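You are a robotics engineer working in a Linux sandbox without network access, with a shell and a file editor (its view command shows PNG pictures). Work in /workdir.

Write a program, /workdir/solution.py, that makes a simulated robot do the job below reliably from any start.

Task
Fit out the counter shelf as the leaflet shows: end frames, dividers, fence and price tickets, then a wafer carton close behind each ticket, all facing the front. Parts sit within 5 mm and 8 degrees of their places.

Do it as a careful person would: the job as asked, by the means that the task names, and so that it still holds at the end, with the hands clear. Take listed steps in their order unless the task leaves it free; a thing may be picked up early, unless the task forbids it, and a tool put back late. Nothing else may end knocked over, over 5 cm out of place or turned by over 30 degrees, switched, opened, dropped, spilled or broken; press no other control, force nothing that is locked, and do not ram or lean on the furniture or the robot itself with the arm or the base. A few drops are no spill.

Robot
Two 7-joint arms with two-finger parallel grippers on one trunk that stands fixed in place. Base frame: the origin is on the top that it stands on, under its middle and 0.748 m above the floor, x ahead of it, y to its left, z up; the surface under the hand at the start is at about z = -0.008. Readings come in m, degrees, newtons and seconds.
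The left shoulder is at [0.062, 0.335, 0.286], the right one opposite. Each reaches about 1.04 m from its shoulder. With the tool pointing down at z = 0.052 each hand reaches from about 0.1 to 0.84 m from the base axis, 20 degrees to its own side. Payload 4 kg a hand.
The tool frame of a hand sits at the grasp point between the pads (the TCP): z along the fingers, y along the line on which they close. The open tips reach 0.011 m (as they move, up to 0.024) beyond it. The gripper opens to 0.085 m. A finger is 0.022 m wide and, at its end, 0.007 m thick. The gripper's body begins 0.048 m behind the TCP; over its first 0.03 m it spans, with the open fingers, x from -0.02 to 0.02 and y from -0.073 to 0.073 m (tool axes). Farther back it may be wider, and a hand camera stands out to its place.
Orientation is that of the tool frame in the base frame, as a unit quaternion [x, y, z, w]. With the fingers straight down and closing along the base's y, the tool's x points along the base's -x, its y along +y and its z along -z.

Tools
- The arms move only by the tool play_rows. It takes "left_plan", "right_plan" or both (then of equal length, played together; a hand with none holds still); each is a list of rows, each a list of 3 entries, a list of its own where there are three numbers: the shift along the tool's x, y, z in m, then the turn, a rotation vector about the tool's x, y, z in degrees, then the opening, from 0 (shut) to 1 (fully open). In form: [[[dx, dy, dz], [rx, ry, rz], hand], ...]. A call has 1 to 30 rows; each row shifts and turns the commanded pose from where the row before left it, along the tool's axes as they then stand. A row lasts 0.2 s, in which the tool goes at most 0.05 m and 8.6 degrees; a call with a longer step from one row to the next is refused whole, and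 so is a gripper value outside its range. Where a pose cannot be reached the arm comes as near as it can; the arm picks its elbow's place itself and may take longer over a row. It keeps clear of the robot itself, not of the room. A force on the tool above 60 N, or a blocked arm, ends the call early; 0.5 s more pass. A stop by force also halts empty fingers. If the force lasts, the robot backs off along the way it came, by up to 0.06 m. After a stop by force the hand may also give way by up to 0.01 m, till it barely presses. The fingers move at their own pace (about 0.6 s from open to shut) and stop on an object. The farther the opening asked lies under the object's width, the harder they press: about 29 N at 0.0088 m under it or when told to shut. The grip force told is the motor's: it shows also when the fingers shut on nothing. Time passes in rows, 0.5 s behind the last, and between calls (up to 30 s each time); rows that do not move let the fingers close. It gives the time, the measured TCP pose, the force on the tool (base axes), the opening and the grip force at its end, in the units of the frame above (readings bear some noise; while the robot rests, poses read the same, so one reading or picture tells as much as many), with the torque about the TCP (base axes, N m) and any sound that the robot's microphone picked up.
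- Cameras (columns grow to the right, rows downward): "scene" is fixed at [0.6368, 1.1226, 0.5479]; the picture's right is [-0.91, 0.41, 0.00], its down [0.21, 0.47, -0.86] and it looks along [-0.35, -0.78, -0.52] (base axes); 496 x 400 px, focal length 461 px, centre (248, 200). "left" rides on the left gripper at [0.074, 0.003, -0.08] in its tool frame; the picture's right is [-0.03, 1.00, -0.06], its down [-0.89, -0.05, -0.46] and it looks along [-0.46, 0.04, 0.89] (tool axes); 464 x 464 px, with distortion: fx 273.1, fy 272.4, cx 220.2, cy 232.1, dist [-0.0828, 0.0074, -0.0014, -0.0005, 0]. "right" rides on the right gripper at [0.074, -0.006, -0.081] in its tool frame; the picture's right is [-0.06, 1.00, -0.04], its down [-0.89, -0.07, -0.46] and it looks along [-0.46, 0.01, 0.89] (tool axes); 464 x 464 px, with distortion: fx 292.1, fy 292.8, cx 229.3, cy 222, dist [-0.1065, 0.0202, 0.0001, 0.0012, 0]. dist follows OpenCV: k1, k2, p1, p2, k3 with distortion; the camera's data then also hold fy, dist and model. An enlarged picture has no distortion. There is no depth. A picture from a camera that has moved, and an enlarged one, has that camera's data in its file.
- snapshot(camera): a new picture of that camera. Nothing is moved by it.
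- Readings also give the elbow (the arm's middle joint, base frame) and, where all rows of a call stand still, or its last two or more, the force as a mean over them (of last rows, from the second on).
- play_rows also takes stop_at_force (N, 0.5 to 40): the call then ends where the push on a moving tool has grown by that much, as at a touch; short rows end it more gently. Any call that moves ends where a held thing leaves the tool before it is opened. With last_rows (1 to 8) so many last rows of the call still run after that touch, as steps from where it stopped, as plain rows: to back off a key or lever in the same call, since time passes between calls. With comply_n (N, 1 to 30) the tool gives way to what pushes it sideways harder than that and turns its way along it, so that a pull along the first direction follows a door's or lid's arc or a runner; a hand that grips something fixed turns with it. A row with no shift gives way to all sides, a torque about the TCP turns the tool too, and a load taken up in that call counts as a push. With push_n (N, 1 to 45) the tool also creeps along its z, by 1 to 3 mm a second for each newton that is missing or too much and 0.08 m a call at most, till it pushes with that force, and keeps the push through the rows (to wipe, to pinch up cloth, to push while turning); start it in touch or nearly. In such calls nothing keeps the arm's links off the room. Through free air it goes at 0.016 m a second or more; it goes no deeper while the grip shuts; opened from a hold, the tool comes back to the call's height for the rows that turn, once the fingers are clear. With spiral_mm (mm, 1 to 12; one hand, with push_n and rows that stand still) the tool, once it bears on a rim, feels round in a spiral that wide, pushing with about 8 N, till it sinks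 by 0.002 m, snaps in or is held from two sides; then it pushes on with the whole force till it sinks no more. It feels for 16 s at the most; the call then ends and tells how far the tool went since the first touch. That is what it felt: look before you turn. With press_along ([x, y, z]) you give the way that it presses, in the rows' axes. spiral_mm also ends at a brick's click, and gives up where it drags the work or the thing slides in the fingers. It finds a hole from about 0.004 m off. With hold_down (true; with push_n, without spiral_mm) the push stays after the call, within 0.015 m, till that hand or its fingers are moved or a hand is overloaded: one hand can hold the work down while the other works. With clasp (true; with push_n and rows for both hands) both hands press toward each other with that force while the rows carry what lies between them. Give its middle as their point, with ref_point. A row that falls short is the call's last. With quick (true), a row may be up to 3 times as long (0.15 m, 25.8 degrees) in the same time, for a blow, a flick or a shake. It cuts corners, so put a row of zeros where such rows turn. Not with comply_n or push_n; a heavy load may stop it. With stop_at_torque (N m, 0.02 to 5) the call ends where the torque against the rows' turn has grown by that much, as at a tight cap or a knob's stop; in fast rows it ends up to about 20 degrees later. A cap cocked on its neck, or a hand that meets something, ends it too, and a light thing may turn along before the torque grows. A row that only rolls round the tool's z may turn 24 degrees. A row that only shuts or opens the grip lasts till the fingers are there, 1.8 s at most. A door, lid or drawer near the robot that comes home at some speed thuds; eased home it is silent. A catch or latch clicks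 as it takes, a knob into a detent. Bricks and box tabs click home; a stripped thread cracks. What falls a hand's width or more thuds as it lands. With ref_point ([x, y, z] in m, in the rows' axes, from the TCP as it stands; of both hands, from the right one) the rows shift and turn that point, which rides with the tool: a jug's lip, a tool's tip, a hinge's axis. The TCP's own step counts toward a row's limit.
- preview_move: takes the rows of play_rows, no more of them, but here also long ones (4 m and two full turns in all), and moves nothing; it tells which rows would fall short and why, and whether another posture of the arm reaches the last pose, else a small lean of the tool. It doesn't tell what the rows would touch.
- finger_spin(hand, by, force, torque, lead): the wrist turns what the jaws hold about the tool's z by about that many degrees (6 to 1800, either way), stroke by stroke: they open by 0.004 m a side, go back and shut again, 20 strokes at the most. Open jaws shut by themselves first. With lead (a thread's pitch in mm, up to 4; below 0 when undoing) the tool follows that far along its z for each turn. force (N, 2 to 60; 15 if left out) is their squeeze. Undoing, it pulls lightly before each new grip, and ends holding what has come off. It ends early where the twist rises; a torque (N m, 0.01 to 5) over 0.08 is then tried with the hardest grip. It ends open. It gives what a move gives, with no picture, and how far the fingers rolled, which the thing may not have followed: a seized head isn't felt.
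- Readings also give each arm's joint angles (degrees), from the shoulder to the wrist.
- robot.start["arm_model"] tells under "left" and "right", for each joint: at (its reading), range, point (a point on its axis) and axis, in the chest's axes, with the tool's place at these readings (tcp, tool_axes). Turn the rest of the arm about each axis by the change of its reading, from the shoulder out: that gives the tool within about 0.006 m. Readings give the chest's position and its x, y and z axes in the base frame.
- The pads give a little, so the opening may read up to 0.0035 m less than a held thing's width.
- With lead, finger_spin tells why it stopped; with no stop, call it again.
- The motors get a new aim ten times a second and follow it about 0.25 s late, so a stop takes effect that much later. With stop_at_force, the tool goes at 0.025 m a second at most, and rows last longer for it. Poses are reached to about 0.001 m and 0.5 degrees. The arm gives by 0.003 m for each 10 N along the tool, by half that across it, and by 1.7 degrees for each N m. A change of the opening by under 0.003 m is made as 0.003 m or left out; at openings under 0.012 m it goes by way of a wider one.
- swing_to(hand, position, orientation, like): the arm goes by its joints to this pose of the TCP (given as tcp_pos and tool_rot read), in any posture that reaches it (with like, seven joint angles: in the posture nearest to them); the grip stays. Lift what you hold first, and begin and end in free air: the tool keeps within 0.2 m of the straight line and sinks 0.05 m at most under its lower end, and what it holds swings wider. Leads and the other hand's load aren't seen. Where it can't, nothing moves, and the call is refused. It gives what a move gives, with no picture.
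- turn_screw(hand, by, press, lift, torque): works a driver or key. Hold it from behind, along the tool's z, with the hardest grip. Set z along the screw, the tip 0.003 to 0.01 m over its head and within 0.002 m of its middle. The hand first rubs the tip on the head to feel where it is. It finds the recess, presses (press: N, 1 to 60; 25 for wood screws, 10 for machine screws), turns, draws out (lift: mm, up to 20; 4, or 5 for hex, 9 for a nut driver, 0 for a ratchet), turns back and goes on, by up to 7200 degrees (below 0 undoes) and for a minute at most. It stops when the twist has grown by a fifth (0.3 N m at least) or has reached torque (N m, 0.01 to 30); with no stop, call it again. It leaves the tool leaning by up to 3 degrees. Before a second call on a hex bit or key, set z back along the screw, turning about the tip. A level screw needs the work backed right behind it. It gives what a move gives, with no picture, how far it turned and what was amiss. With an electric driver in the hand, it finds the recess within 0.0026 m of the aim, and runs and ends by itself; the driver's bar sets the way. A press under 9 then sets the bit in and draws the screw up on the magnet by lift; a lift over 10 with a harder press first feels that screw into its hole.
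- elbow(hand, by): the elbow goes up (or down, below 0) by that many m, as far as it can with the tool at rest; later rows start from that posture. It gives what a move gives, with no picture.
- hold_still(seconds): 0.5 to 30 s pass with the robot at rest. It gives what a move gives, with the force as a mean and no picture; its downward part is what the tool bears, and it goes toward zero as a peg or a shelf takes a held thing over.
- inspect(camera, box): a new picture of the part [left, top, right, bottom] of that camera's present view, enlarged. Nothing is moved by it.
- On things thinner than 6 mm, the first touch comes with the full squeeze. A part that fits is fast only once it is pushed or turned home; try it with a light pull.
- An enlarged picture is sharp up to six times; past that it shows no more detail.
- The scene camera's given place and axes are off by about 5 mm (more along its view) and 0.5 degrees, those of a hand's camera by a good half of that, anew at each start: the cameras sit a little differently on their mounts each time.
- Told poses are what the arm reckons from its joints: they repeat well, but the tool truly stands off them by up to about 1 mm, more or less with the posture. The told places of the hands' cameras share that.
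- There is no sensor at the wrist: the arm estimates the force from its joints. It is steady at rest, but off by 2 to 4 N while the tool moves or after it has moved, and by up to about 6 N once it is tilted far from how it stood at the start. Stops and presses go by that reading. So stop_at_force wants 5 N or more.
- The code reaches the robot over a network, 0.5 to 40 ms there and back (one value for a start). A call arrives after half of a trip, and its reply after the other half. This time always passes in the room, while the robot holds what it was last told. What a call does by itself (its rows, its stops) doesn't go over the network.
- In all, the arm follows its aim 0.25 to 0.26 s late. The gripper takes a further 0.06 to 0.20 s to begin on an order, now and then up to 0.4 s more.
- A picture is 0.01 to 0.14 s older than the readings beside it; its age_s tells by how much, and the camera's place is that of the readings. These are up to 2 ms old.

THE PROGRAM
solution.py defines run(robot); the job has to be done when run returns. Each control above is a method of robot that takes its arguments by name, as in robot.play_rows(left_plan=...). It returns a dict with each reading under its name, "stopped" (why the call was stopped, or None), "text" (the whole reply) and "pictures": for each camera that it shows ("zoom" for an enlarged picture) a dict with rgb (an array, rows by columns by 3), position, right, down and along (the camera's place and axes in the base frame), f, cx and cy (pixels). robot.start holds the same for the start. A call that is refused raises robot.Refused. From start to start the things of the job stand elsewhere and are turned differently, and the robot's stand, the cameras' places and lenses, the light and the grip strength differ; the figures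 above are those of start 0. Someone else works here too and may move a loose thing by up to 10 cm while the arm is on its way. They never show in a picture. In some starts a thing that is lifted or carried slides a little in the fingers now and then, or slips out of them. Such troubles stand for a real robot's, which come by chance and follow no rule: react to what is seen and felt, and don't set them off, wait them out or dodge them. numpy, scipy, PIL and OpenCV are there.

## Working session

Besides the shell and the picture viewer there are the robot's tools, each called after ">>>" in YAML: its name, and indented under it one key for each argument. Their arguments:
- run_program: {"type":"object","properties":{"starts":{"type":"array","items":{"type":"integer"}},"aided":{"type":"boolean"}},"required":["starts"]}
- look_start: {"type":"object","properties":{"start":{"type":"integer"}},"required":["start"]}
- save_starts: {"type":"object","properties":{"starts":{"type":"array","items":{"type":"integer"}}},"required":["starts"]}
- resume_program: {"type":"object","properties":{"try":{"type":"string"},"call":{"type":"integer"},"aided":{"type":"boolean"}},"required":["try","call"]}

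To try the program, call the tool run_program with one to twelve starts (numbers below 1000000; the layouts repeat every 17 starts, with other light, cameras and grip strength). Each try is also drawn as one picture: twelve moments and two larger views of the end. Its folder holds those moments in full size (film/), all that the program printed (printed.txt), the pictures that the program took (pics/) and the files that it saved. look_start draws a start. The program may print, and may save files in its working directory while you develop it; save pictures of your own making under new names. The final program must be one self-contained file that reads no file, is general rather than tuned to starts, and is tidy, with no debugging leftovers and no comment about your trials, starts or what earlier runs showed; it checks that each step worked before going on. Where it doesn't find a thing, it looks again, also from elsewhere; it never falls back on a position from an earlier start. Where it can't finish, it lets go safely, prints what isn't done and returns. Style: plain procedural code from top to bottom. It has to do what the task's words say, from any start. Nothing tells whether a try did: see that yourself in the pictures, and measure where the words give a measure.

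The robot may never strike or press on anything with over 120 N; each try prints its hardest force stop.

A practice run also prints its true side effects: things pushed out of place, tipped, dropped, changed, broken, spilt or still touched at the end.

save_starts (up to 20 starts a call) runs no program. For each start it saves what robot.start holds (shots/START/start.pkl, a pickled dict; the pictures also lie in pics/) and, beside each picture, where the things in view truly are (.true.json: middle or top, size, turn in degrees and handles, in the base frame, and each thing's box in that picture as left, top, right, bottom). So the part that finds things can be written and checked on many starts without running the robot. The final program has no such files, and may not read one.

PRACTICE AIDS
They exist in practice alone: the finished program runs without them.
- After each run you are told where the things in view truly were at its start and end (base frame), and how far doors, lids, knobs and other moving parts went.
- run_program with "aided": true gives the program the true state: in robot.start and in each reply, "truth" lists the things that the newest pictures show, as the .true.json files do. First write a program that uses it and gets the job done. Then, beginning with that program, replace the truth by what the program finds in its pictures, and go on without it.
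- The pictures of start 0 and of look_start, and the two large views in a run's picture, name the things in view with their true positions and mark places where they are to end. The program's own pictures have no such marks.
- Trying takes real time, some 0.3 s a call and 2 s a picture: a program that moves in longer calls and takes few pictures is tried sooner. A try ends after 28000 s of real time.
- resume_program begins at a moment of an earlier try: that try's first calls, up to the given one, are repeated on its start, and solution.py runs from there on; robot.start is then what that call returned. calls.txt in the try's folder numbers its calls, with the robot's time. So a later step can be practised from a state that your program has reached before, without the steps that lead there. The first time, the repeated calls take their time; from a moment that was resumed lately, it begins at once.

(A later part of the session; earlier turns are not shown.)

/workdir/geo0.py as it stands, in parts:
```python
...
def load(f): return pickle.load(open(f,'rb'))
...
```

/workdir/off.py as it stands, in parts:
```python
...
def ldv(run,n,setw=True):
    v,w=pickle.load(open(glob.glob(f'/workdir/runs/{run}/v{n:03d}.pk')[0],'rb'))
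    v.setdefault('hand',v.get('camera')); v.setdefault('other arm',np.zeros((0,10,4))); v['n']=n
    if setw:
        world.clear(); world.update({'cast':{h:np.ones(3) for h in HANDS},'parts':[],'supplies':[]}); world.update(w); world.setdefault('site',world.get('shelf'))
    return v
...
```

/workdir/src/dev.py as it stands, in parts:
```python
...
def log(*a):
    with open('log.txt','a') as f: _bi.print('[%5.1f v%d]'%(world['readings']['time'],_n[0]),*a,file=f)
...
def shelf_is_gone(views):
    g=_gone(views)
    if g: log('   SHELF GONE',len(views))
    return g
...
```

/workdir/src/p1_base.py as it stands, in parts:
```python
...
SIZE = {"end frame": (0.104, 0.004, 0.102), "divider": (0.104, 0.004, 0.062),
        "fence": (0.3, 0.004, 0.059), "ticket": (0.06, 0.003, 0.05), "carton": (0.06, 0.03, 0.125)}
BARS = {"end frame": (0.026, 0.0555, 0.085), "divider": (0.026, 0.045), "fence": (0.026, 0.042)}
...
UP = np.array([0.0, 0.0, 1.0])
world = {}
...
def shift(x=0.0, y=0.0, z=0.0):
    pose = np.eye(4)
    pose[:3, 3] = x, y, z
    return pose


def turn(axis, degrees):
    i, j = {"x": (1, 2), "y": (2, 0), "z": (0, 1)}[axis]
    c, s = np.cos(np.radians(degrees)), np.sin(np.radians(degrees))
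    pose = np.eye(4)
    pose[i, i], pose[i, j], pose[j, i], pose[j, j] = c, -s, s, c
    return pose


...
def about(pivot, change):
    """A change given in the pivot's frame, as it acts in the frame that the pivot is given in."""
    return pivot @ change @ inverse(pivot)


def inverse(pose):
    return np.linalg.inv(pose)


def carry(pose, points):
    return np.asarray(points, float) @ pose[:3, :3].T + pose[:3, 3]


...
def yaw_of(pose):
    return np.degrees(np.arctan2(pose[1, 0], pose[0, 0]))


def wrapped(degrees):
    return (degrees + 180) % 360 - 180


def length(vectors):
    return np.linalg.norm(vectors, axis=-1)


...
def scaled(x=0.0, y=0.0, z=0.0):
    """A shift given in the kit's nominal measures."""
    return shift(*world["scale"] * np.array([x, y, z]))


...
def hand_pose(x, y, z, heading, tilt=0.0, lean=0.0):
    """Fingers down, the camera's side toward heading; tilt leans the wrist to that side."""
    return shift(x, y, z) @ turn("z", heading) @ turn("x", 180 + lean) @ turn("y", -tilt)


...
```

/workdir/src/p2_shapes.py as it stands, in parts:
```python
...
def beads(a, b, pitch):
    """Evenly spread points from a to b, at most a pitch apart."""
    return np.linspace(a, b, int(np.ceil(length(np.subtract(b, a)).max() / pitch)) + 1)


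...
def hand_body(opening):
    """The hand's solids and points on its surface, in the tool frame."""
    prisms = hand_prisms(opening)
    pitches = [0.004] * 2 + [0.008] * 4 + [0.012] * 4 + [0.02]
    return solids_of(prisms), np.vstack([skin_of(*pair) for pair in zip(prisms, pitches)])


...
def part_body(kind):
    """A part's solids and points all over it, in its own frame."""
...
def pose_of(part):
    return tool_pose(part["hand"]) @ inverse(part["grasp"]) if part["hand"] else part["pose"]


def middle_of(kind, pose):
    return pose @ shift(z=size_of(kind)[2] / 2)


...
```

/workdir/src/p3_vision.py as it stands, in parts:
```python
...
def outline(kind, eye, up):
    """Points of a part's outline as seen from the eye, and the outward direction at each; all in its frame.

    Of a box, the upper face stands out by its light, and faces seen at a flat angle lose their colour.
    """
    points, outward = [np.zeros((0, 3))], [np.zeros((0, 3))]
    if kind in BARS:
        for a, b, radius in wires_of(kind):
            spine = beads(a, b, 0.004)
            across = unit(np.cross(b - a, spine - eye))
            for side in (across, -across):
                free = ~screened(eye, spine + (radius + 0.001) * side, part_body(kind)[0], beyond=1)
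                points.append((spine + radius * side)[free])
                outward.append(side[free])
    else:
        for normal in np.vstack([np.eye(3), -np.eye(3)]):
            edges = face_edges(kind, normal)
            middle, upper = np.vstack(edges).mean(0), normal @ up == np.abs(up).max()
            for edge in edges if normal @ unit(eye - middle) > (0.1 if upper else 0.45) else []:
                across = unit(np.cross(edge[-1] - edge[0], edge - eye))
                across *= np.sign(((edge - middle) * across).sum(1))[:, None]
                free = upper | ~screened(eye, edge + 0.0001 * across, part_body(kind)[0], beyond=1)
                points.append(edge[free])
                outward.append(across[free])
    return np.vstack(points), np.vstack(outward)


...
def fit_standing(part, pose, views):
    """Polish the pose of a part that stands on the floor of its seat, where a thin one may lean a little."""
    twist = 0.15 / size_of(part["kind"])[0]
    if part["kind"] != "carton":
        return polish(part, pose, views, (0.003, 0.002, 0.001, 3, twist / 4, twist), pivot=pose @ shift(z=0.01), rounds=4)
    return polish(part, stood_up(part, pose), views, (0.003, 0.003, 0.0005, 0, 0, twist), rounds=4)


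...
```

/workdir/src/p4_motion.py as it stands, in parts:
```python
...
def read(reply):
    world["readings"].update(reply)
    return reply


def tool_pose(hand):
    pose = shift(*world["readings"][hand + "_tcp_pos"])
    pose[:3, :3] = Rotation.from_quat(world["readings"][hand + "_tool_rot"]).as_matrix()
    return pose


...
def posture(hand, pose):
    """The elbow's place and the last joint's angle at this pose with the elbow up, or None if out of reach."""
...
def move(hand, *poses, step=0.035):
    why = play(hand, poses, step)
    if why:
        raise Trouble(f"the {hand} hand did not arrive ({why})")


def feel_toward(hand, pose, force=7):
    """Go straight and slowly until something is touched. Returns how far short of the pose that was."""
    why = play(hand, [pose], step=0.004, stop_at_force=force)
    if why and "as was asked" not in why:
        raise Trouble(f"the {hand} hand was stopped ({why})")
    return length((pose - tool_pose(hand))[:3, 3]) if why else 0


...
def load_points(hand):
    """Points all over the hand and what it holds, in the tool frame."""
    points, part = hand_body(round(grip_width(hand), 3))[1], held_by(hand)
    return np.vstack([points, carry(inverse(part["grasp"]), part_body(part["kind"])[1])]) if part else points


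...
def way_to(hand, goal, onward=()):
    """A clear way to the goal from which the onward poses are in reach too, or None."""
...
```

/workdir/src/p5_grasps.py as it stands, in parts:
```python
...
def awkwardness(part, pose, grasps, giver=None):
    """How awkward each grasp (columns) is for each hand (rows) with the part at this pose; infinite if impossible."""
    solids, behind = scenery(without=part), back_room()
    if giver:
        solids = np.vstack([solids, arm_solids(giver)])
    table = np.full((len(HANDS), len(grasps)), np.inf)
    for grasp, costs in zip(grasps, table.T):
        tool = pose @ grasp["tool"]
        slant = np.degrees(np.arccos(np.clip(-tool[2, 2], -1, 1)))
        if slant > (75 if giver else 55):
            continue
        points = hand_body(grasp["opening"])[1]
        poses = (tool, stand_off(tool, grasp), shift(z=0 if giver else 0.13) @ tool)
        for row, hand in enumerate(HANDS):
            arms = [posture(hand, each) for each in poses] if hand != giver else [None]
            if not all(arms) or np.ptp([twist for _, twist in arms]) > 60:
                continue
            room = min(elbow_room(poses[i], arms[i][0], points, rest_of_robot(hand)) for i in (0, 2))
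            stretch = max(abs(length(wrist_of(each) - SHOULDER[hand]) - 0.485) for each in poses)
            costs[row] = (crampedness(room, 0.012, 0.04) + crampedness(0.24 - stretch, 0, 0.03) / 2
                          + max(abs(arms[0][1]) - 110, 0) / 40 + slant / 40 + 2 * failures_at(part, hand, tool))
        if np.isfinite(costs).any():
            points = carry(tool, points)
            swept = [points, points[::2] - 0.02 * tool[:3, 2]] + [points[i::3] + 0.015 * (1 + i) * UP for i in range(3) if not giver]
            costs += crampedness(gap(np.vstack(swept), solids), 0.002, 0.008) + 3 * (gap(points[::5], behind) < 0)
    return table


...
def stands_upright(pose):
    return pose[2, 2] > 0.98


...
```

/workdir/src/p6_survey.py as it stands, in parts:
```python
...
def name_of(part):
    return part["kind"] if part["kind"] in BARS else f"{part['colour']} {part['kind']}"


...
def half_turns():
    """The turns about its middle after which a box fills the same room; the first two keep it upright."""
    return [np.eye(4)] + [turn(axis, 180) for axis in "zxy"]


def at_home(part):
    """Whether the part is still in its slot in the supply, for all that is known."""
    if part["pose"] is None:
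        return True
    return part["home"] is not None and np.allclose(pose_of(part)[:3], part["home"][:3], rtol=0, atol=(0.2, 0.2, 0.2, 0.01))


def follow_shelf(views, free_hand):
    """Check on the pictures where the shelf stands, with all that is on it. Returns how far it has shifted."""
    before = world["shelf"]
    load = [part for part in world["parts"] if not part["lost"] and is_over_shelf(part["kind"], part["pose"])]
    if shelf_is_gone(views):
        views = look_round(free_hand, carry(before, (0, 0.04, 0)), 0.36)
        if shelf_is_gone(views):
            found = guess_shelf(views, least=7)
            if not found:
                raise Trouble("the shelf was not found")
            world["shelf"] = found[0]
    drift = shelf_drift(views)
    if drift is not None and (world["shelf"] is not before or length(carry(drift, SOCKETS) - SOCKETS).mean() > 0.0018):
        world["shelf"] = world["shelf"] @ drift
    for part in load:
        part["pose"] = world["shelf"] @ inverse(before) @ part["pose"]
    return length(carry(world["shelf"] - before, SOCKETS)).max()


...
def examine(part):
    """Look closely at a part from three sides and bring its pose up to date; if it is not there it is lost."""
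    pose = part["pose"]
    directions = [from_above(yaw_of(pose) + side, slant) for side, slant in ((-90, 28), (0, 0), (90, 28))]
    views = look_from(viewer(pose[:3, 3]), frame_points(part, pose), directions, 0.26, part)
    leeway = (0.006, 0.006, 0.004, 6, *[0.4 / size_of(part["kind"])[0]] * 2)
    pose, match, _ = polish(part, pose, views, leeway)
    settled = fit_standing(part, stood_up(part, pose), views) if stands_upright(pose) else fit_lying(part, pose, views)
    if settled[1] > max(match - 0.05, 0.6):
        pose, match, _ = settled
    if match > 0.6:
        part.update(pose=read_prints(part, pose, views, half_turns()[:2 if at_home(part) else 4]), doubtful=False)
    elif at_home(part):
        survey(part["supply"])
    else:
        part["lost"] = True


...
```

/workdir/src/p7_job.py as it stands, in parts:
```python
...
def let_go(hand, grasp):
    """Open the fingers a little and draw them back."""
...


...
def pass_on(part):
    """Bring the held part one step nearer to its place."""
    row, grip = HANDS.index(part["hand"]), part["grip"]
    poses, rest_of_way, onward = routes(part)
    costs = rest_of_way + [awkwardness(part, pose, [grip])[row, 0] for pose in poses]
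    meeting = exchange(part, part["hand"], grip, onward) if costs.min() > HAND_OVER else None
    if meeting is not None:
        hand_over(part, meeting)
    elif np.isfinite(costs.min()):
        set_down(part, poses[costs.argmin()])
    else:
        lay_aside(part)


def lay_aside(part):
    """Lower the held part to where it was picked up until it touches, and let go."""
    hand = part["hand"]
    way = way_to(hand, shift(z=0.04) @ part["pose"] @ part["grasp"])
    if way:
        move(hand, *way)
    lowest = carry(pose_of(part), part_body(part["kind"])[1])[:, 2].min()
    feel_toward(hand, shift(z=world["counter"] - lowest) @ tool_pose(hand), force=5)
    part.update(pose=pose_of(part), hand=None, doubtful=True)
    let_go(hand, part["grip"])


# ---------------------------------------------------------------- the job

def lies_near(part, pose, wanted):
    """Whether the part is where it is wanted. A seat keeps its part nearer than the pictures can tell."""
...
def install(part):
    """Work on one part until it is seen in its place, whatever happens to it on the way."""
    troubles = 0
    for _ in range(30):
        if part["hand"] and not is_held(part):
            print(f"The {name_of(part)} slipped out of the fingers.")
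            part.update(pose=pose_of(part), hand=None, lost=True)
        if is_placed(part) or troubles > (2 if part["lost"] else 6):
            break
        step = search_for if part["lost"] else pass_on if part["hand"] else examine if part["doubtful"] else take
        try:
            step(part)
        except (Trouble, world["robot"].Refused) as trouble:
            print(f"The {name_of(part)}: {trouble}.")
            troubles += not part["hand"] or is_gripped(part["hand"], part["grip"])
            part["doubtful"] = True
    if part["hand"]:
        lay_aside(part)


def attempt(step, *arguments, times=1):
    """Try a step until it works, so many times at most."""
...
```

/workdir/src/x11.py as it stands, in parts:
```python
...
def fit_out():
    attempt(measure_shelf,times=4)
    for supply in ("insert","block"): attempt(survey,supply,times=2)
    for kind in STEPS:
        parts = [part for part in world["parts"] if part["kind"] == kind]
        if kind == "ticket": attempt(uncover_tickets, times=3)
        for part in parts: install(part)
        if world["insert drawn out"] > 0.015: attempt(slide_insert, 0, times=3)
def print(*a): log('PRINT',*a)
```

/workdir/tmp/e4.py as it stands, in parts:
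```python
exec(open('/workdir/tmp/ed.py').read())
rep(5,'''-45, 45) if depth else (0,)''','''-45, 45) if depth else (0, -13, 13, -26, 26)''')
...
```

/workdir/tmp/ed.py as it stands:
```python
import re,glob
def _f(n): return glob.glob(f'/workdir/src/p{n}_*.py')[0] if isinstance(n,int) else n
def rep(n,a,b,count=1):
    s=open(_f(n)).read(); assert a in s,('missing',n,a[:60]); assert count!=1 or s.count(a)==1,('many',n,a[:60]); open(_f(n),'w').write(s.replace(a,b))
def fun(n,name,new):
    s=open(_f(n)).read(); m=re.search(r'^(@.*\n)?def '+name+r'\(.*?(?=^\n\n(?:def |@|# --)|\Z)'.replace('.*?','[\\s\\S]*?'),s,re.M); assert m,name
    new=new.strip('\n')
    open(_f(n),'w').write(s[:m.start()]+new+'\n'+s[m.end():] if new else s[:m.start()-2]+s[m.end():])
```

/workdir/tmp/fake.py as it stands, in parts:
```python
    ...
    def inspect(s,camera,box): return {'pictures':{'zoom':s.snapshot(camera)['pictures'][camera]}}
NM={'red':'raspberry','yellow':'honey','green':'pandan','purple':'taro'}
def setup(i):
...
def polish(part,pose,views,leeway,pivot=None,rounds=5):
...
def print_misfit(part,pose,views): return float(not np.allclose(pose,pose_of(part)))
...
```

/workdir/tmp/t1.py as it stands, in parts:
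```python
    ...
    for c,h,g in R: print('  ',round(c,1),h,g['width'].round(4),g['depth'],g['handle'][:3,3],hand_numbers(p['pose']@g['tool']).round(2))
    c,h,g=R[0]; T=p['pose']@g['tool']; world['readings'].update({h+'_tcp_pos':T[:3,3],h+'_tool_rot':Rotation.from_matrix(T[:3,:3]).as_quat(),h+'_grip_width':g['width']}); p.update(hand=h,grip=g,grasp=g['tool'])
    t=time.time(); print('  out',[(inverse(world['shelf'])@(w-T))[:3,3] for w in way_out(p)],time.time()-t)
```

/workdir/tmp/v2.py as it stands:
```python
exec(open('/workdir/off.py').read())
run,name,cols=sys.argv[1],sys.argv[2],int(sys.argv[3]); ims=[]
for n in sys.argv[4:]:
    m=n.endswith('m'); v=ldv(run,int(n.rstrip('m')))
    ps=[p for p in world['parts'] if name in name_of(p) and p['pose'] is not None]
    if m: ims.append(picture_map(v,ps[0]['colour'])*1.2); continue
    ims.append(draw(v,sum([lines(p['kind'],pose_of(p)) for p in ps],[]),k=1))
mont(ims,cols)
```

View /workdir/tmp/a.png

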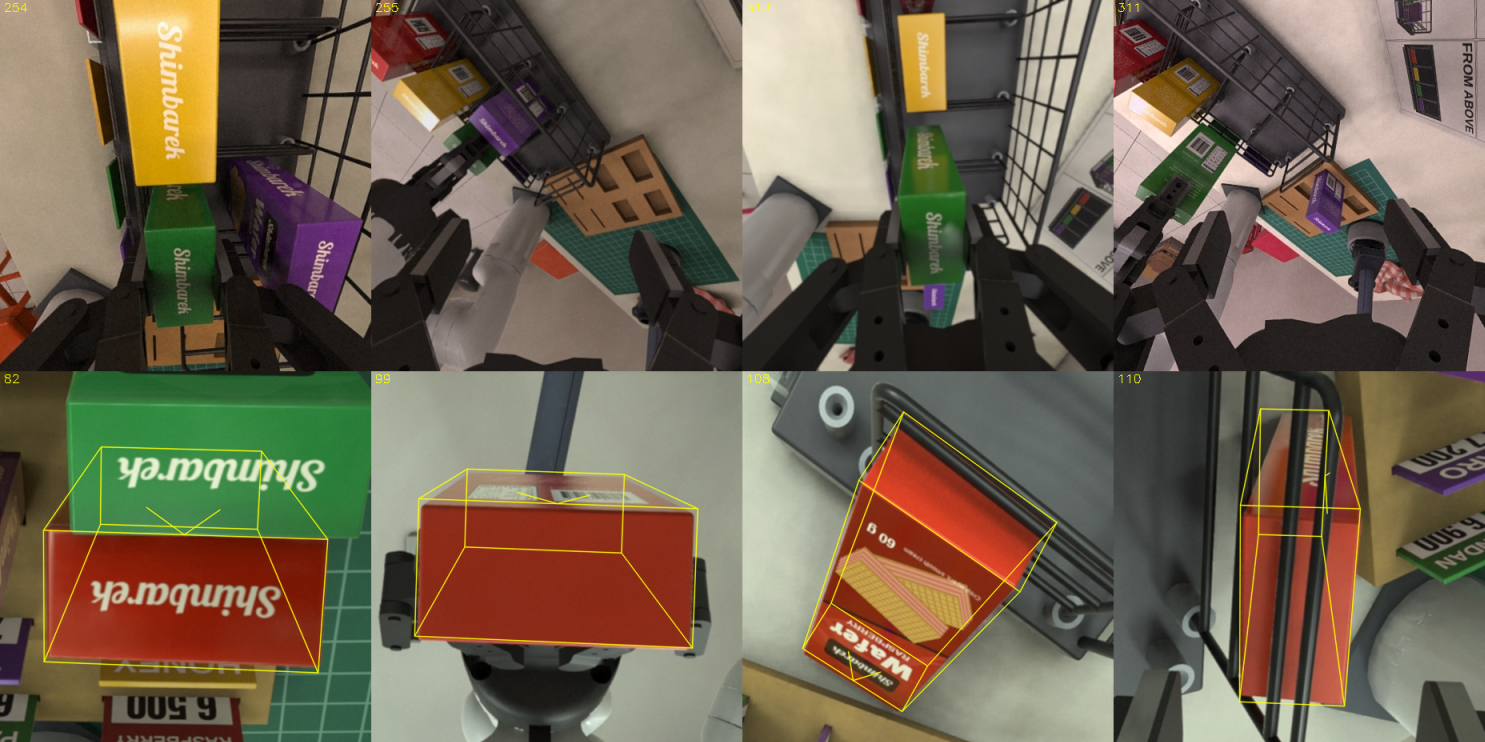

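```bash
cd /workdir; cat > tmp/e5.py <<'E'
exec(open('/workdir/tmp/ed.py').read())
rep(3,'''            spine = beads(a, b, 0.004)
''','''            spine = beads(a, b, max(length(b - a) / 27, 0.004 if radius > 0.0013 else 0.008))
''')
rep(6,'''def at_home(part):''','''def look_alikes(kind, pose):
    """This pose and, for a fence that is not upright, those at which most of its ladder would look the same."""
    if kind != "fence" or stands_upright(pose):
        return [pose]
    ladder, cell = scaled(z=BARS[kind][1]), (SIZE[kind][0] - 0.004) / 8
    return [pose @ scaled(x=cells * cell) @ about(ladder, turn("x", flip)) for cells in range(-2, 3) for flip in (0, 180)]


def at_home(part):''')
rep(6,'''    pose, match, _ = polish(part, pose, views, leeway)
''','''    fits = [polish(part, each, views, leeway) for each in look_alikes(part["kind"], pose)]
    pose, match, _ = max(fits, key=lambda fit: fit[1])
''')
rep(6,'''    if shelf_is_gone(views):
        views = look_round''','''    if shelf_is_gone(views) and not any(fit_standing(part, part["pose"], views)[1] > 0.7 for part in load if not part["hand"]):
        views = look_round''')
rep(5,'''            points = carry(tool, points)
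            swept = [points, points[::2] - 0.02 * tool[:3, 2]] + [points[i::3] + 0.015 * (1 + i) * UP for i in range(3) if not giver]
''','''            points, shut = carry(tool, points), carry(tool, hand_body(round(grasp["width"] + 0.002, 3))[1][::3])
            swept = [points, shut, points[::2] - 0.02 * tool[:3, 2]]
            swept += [] if giver else [points[i::3] + 0.015 * (1 + i) * UP for i in range(3)]
''')
fun(4,'rise','''
def plumb(hand, height):
    """The tool's pose straight above or below, at this height over the counter or as near it as the arm reaches."""
    pose = tool_pose(hand)
    poses = beads(shift(z=world["counter"] + height - pose[2, 3]) @ pose, pose, 0.01)
    return next((each for each in poses if posture(hand, each)), pose)


def rise(hand, height=0.2):
    pose = plumb(hand, height)
    if pose[2, 3] > tool_pose(hand)[2, 3] + 0.003:
        move(hand, pose, step=0.02)
''')
fun(7,'lay_aside','''
def lay_aside(part):
    """Bring the held part back to where it was picked up, lower it until it touches, and let go."""
    hand = part["hand"]
    x, y, _ = middle_of(part["kind"], part["pose"])[:3, 3]
    goals = [shift(z=0.04) @ part["pose"] @ part["grasp"]]
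    goals += [hand_pose(x, y, world["counter"] + 0.25, heading) for heading in range(45, 360, 90)]
    with contextlib.suppress(Trouble):
        ways = (way_to(hand, goal) for goal in goals if goal[2, 2] < -0.55 and posture(hand, goal))
        move(hand, *next(filter(None, ways), []))
        lowest = carry(tool_pose(hand), load_points(hand))[:, 2].min()
        feel_toward(hand, plumb(hand, tool_pose(hand)[2, 3] - lowest), force=5)
    part.update(pose=pose_of(part), hand=None, doubtful=True)
    let_go(hand, part["grip"])
''')
rep(7,'''    if part["hand"]:
        lay_aside(part)
''','''    if part["hand"]:
        attempt(lay_aside, part)
''')
E
python3 tmp/e5.py; cat > tmp/t3.py <<'E'
exec(open('/workdir/off.py').read())
import re
# replay all examines of a kind
kind=sys.argv[1]
def _err(part,pose,T):
    m=middle_of(part['kind'],pose); c=[t for t in T if part['kind'] in t['name']]
    t=min(c,key=lambda t:length(t['centre']-m[:3,3]))
    return '%s yaw %d tilt %d/%d'%((1000*carry(inverse(m),t['centre'])).round(1),wrapped(t['yaw']-yaw_of(pose)),t['tilt'],np.degrees(np.arccos(min(1,pose[2,2]))).round())
viewer=lambda p:'left'
for run in sys.argv[2:]:
  for r in sorted(glob.glob('/workdir/runs/'+run+'*')):
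    r=os.path.basename(r); L=open(f'/workdir/runs/{r}/log.txt').read().split('\n'); part_body.cache_clear(); last=None
    for a,b in zip(L,L[1:]):
        m=re.match(r'\[.* v(\d+)\] examine (.*'+kind+')',a)
        if m and 'fit examine' in b:
            n0=int(m[1])+1; n1=int(re.match(r'\[.* v(\d+)\]',b[:16])[1]); V=[ldv(r,n) for n in range(n0,n1+1)]
            p=[p for p in world['parts'] if name_of(p)==m[2] and p['doubtful']][0]
            if last is not None and length((last-p['pose'])[:3,3])<0.01: continue
            last=p['pose']
            look_from=lambda *a:V; survey=lambda s:None; e0=_err(p,p['pose'],V[-1]['truth']); examine(p)
            print(r[4:],n0,m[2],e0,'->','LOST' if p['lost'] else _err(p,p['pose'],V[-1]['truth']),'m%.2f'%polish(p,p['pose'],V,(0,)*6,rounds=0)[1],[round(print_misfit(p,about(middle_of(kind,p['pose']),f)@p['pose'],V),2).item() for f in half_turns()] if kind not in BARS else '')
E
python3 tmp/t3.py fence 025; python3 tmp/t3.py carton 025 023
```

```text
start106 237 fence [  -7.4 -149.2 -100.5] yaw -91 tilt 2/156 -> LOST m0.16 
start106 246 fence [ 0.2 -1.2  2.1] yaw -179 tilt 2/5 -> [ 0.3 -1.6  0. ] yaw -179 tilt 2/2 m0.73 
start107 202 fence [39.7  0.1 25.7] yaw -179 tilt 84/93 -> [0.2 0.2 0.2] yaw 179 tilt 84/84 m0.89 
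start107 218 fence [ 36.5  -0.2 -11.7] yaw 174 tilt 119/0 -> LOST m0.35 
start107 227 fence [0.6 1.2 2.1] yaw -179 tilt 119/118 -> [0.9 0.1 3.7] yaw -179 tilt 119/118 m0.67 
start108 200 fence [-0.2  1.1  0.8] yaw 0 tilt 90/91 -> [0.2 0.7 1. ] yaw 0 tilt 90/90 m0.99 
start109 177 fence [ 1.2 -0.2 23.4] yaw 179 tilt 90/89 -> [ 0.9 -0.2  0.9] yaw 179 tilt 90/89 m0.92 
start109 193 fence [-0.4 15.  -6.5] yaw -179 tilt 90/0 -> LOST m0.35 
start109 244 fence [0.  2.5 0.9] yaw 179 tilt 90/96 -> [1.6 2.6 0.3] yaw 179 tilt 90/90 m0.68 
start106 79 red carton [-1.   0.1  0.2] yaw 0 tilt 21/21 -> [-0.9  0.4  0.8] yaw 0 tilt 21/20 m0.89 [0.26, 0.76, 0.6, 0.92]
start106 92 red carton [-0.4  0.8  1.4] yaw 0 tilt 56/120 -> [0.  0.1 0.3] yaw 0 tilt 56/56 m0.90 [0.97, 1.6, 1.2, 1.12]
start106 107 red carton [ 0.1 -2.7 -1.8] yaw 0 tilt 146/146 -> [ 1.6 -0.8 -0.7] yaw 0 tilt 146/146 m0.67 [0.56, 0.82, 0.64, 0.58]
start106 132 purple carton [-30.9  -0.7   0.4] yaw 0 tilt 0/0 -> [-30.9  -0.7   0.4] yaw 0 tilt 0/0 m0.33 [0.09, 0.27, 0.08, 0.18]
start106 249 red carton [35.3 -9.4  5.7] yaw -44 tilt 142/144 -> LOST m0.10 [0.68, 0.47, 0.52, 0.54]
start106 258 red carton [-0.3 -2.7 -2.2] yaw 0 tilt 142/143 -> [-0.5 -9.4 -8.4] yaw 0 tilt 142/139 m0.76 [0.54, 0.87, 0.82, 0.71]
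start106 261 red carton [-0.6 -8.7 -9.7] yaw 0 tilt 142/141 -> [-0.5 -8.6 -9.6] yaw 0 tilt 142/141 m0.78 [0.56, 0.91, 0.77, 0.71]
start106 297 green carton [0.3 0.8 0.3] yaw 13 tilt 79/79 -> [-1.6  0.5  0.5] yaw 2 tilt 79/79 m0.91 [0.19, 0.52, 0.39, 0.66]
start107 79 green carton [-0.1 -0.4  0.4] yaw 0 tilt 25/24 -> [-0.3  0.3  0.1] yaw 0 tilt 25/25 m0.93 [0.21, 0.67, 0.46, 0.86]
start107 92 green carton [ 0.8 -1.   0.3] yaw 0 tilt 65/65 -> [ 0.8 -0.6  0.4] yaw 0 tilt 65/66 m0.97 [0.94, 1.58, 1.1, 1.07]
start108 85 purple carton [ 0.   0.6 -0.7] yaw 0 tilt 121/121 -> [-0.3  1.  -0.4] yaw -1 tilt 121/121 m0.99 [0.21, 0.62, 0.43, 0.66]
start108 233 yellow carton [-0.6  0.4  0.4] yaw 0 tilt 16/17 -> [0.2 0.6 1.1] yaw 0 tilt 16/16 m0.97 [0.19, 0.72, 0.38, 0.66]
start108 246 green carton [ -2.3 -16.8   1.4] yaw -5 tilt 0/0 -> [ 0.1 -0.6  1.1] yaw 0 tilt 0/0 m0.91 [0.19, 0.64, 0.42, 0.65]
start109 79 red carton [-0.4  0.7  1.1] yaw 0 tilt 0/0 -> [-0.3  0.7  1.1] yaw 0 tilt 0/0 m0.98 [0.09, 0.46, 0.33, 0.5]
start109 278 yellow carton [  0.6 -18.3   1.9] yaw 0 tilt 15/0 -> [ 0.6 -6.5  1.3] yaw 2 tilt 15/6 m0.61 [0.38, 0.6, 0.48, 0.48]
start0 149 red carton [12.  -0.2  6.7] yaw 1 tilt 20/0 -> LOST m0.18 [0.39, 0.65, 0.56, 0.7]
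start18 87 yellow carton [-0.2 -2.6  1.6] yaw 179 tilt 89/91 -> [-1.2  1.2  1.7] yaw 0 tilt 89/90 m0.65 [1.09, 1.26, 1.14, 1.74]
start18 174 red carton [13.8 -0.7 10.7] yaw 0 tilt 17/0 -> LOST m0.14 [0.5, 0.59, 0.59, 0.71]
start18 183 red carton [-2.6 -1.2  3.4] yaw -1 tilt 17/16 -> [-2.7 -6.4  4.2] yaw 0 tilt 17/17 m0.61 [0.54, 0.77, 0.7, 0.67]
start18 205 red carton [-0.3 -3.4  0.5] yaw 0 tilt 90/90 -> [-0.5 -4.1  0.1] yaw 0 tilt 90/90 m1.00 [0.76, 1.45, 1.08, 0.94]
start30 150 yellow carton [-0.5  3.9 -1.1] yaw 4 tilt 0/1 -> [ 0.6 -0.3  0.7] yaw 0 tilt 0/0 m0.92 [0.13, 0.61, 0.34, 0.56]
```

```bash
cd /workdir; cat > tmp/tr.py <<'E'
exec(open('/workdir/off.py').read())
NM={'red':'raspberry','yellow':'honey','green':'pandan','purple':'taro'}
for run in sys.argv[1:]:
  for r in sorted(glob.glob('/workdir/runs/'+run+'*')):
    last={}; out=[]; busy=set()
    for f in sorted(glob.glob(r+'/v*.pk')):
        v,w=pickle.load(open(f,'rb')); n=int(f[-6:-3])
        for p in w['parts']:
            if p['kind']=='carton' and (p['hand'] or p['lost'] and p['pose'] is not None): last.pop(NM[p['colour']]+' wafer carton',None); busy.add((n,NM[p['colour']]))
        for t in v.get('truth') or []:
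            k=t['name']
            if not any(s in k for s in('carton','insert','block','shelf')) or (n,k.split()[0]) in busy: continue
            if k in last:
                m,u,d=last[k]; dv=np.subtract(t['centre'],u['centre'])
                if abs(d-w['insert drawn out'])>0.01 and abs(length(dv)-abs(d-w['insert drawn out']))<0.003 and abs(wrapped(t['yaw']-u['yaw']))<2.5: pass
                elif length(dv)>0.0025 or abs(wrapped(t['yaw']-u['yaw']))>2.5: out.append('v%d-%d(%ds) %s %s yaw%+d tilt%d'%(m,n,w['readings']['time'],k.split()[0 if 'carton' in k else -1],(1000*dv).round().astype(int).tolist(),wrapped(t['yaw']-u['yaw']),t['tilt']))
            last[k]=n,t,w['insert drawn out']
    print(os.path.basename(r),*out,sep='\n   ')
E
python3 tmp/tr.py 023 025_start108 025_start109 024
```

```text
023_start0
023_start18
   v96-97(637s) honey [-16, 25, -1] yaw+54 tilt107
   v155-156(1039s) raspberry [-69, 52, 0] yaw+3 tilt0
   v155-156(1039s) taro [-73, 54, 0] yaw+3 tilt0
   v159-160(1065s) honey [-3, -5, -6] yaw-9 tilt99
   v147-165(1083s) insert [-74, 50, 0] yaw+3 tilt0
023_start23
023_start27
   v122-123(675s) honey [-2, 2, 0] yaw+1 tilt0
   v130-131(726s) raspberry [-53, 66, 0] yaw+1 tilt0
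   v130-131(726s) honey [-55, 66, 0] yaw+0 tilt0
023_start30
   v113-114(592s) honey [-2, 2, 0] yaw+2 tilt0
   v130-131(686s) honey [-68, 62, 0] yaw+3 tilt0
   v130-131(686s) pandan [-65, 59, 0] yaw+3 tilt0
   v125-140(729s) insert [-69, 58, 0] yaw+3 tilt0
023_start31
025_start108
   v236-237(1652s) pandan [11, -14, 0] yaw-6 tilt0
   v236-245(1680s) insert [20, -11, 0] yaw-6 tilt0
025_start109
   v115-116(675s) pandan [-3, 2, 0] yaw+1 tilt0
   v115-116(675s) taro [-3, 2, 0] yaw-1 tilt0
   v115-116(675s) insert [-2, 2, 0] yaw+1 tilt0
   v247-248(1791s) honey [14, -12, 1] yaw+0 tilt15
024_start100
024_start101
024_start102
024_start103
024_start104
024_start105
```

```bash
cd /workdir; grep -E " v1(4[0-9]|5[0-9]|6[0-1])\]" runs/023_start0/log.txt | sed -e 's/  */ /g' | cut -c1-150 | grep -v "fs:search"; echo; grep -E " v1(6[4-9]|7[0-6])\]" runs/023_start18/log.txt | sed -e 's/  */ /g' | cut -c1-150; python3 tmp/v2.py 023_start0 "red carton" 4 141 144 147 150
```

```text
[787.6 v140] fit take m 1.00 s 1.00 [1.5 0.4 0.2] [ 0. 0. -0.1] TRUE [-1. -0.4 -0.4] yaw 0 tilt 0/0
[794.1 v140] closed in 2.5 s, under 0.6, read 0.0, F 2.3
[796.2 v140] took left [-135. 0. 0.] depth 0.028 w 0.0289/0.0289 2.6
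[796.2 v140] set_down red carton left [-113. 2. 29.]
[813.0 v141] fit measure_grasp m 1.00 s 0.38 [-0.1 0.7 2. ] [ 0.5 -0.1 0.1] TRUE [-1.3 -0.5 -2.4] yaw 0 tilt 0/1
[813.0 v143] drift [4, 1] (array([ 1. , -1.1]), 0.0)
[822.0 v144] fit measure_grasp m 0.31 s 0.46 [ 1.9 -0.2 15.2] [-0.2 1. 0.2] TRUE [ 9.4 -0.4 -5.4] yaw 0 tilt 13/1
[822.0 v146] drift [4, 1] (array([ 1.2, -1.3]), 0.04)
[826.5 v148] fit fs:set_down m 0.37 s 0.87 [ 2.8 -2.5 2.3] [-0.7 0.1 2.5] TRUE [9.2 1.9 4.4] yaw 0 tilt 20/1
[826.5 v148] examine red carton 
[845.4 v151] fit examine m 0.61 s 0.95 [ 4.1 0.5 10. ] [ 0.5 18.9 1.1] TRUE [ 8.5 -0.9 -0.5] yaw 0 tilt 20/19
[845.4 v151] take red carton 
[856.7 v152] fit take m 0.66 s 1.00 [-2.9 -0.9 -0.3] [-0.3 -0.1 -0.8] TRUE [11.4 0.2 -0.3] yaw 1 tilt 20/19
[867.9 v152] closed in 7.0 s, under 1.0, read 0.0, F 2.5
[869.9 v152] took left [ 46. -19. 0.] depth 0.028 w 0.0289/0.0289 1.5
[869.9 v152] set_down red carton left [-113. 2. 29.]
[882.8 v153] fit measure_grasp m 1.00 s 0.34 [11.4 0.7 -0.1] [ 0.3 1.3 -0.1] TRUE [-0.1 -0. -0.3] yaw 0 tilt 2/2
[882.8 v155] drift [4, 1] (array([ 0.9, -1. ]), 0.06)
[892.4 v156] fit measure_grasp m 1.00 s 0.61 [ 0.5 -0.3 -0.6] [-0.2 -0.3 0.1] TRUE [-0.3 0.4 -0.2] yaw 0 tilt 0/0
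[892.4 v158] drift [4, 1] (array([ 0.7, -0.7]), 0.11)
[897.4 v160] fit fs:set_down m 0.97 s 0.93 [-0.4 -0.8 -0. ] [-0.3 0.2 -0. ] TRUE [-0.4 0.7 -0.3] yaw 0 tilt 0/0
[897.4 v160] take yellow carton 
[916.5 v161] fit take m 1.00 s 1.00 [1.8 0.5 0. ] [-0. 0. -1.] TRUE [-1.9 -0.7 -0.4] yaw 0 tilt 0/1
[925.5 v161] closed in 4.7 s, under 0.8, read 0.0, F 1.9
[927.4 v161] took left [-133. 0. -0.] depth 0.028 w 0.0289/0.0289 1.8
[927.4 v161] set_down yellow carton left [-38. 2. 29.]

[1069.7 v164] fit fs:set_down m 0.91 s 0.91 [0. 1.6 1.5] [ 1.7 -0.1 0.1] TRUE [ 0.5 -0.9 0.5] yaw -179 tilt 0/2
[1069.7 v164] take red carton 
[1083.1 v165] fit take m 1.00 s 1.00 [ 2.1 1.7 -1.2] [-0.5 -0.2 2.7] TRUE [-1.2 -2.9 3. ] yaw 0 tilt 0/3
[1090.2 v165] stop left close_on short [-0.2 0.3 -0.3] F [-0.6, -0.3, -1.5] stopped in row 2 (left hand): the held thing left the tool; the comman
[1115.0 v165] closed in 27.7 s, under 4.4, read 3.7, F 2.0
[1116.9 v165] took left [52. 1. -2.] depth 0.028 w 0.0281/0.0320 1.4
[1116.9 v165] set_down red carton left [-125. 3. 32.]
[1131.2 v166] fit measure_grasp m 0.98 s 0.39 [1.4 0.1 7.8] [ 0.2 0.5 -0.1] TRUE [-2.4 -0.5 -5.6] yaw 0 tilt 1/1
[1131.2 v168] drift [5, 0] (array([0.8, 0.7]), 0.05)
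[1141.5 v169] fit measure_grasp m 0.23 s 0.51 [ 2.5 -0. 21.7] [-0.1 0.2 0.1] TRUE [ 11.7 -0. -11.3] yaw 0 tilt 16/0
[1141.5 v171] drift [4, 0] (array([0.8, 0.7]), 0.02)
[1146.1 v173] fit fs:set_down m 0.24 s 0.92 [ 3.9 1.8 -1.4] [-0.1 0.5 -4.5] TRUE [ 9.9 -1.7 12.1] yaw 4 tilt 17/1
[1146.1 v173] examine red carton 
[1164.7 v176] fit examine m 0.46 s 0.98 [ 5.2 3.2 -7.4] [ 2.2 17.3 -0.4] TRUE [ 2.8 -3.1 20. ] yaw 0 tilt 17/17
[1164.7 v176] search_for red carton 
```

View /workdir/tmp/a.png

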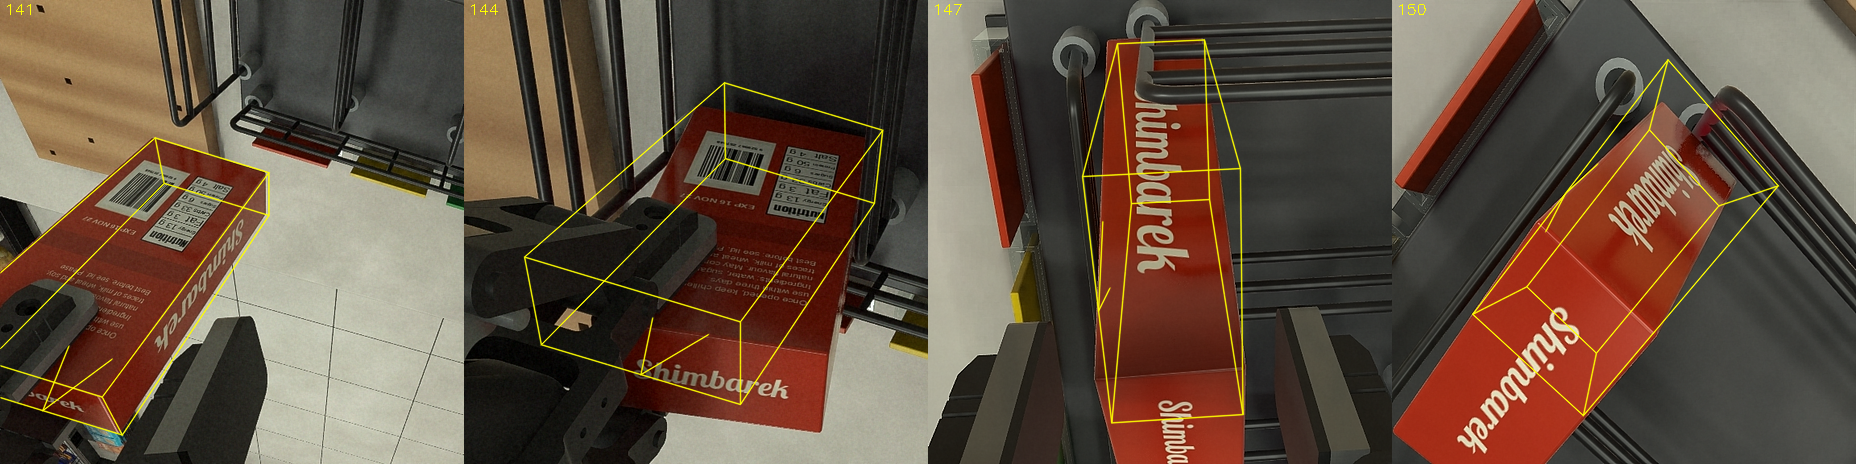

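```bash
cd /workdir; ls runs/003_start0/pics | grep -v json | tr '\n' ' '; ls; ls start0/pics; python3 -c "
import json
d=json.load(open('start0/pics/000_scene.json')); print({k:(v if len(str(v))<200 else str(v)[:200]) for k,v in d.items()})"
```

```text
000_left.png 000_right.png 000_scene.png 003_left.png 004_zoom.png 005_zoom.png 006_zoom.png 007_zoom.png 008_zoom.png 011_left.png 012_zoom.png 013_zoom.png 014_zoom.png 017_left.png 018_zoom.png 019_zoom.png 020_zoom.png geo0.py
lib0.py
mont.py
off.py
pics
runs
shots
solution.py
src
start0
tmp
000_left.json
000_left.png
000_right.json
000_right.png
000_scene.json
000_scene.png
{'position': [0.6368, 1.1226, 0.5479], 'right': [-0.9108, 0.413, 0.0], 'down': [0.2137, 0.4714, -0.8556], 'along': [-0.3533, -0.7793, -0.5176], 'f': 461.3, 'cx': 248.0, 'cy': 200.0, 'age_s': 0.036}
```

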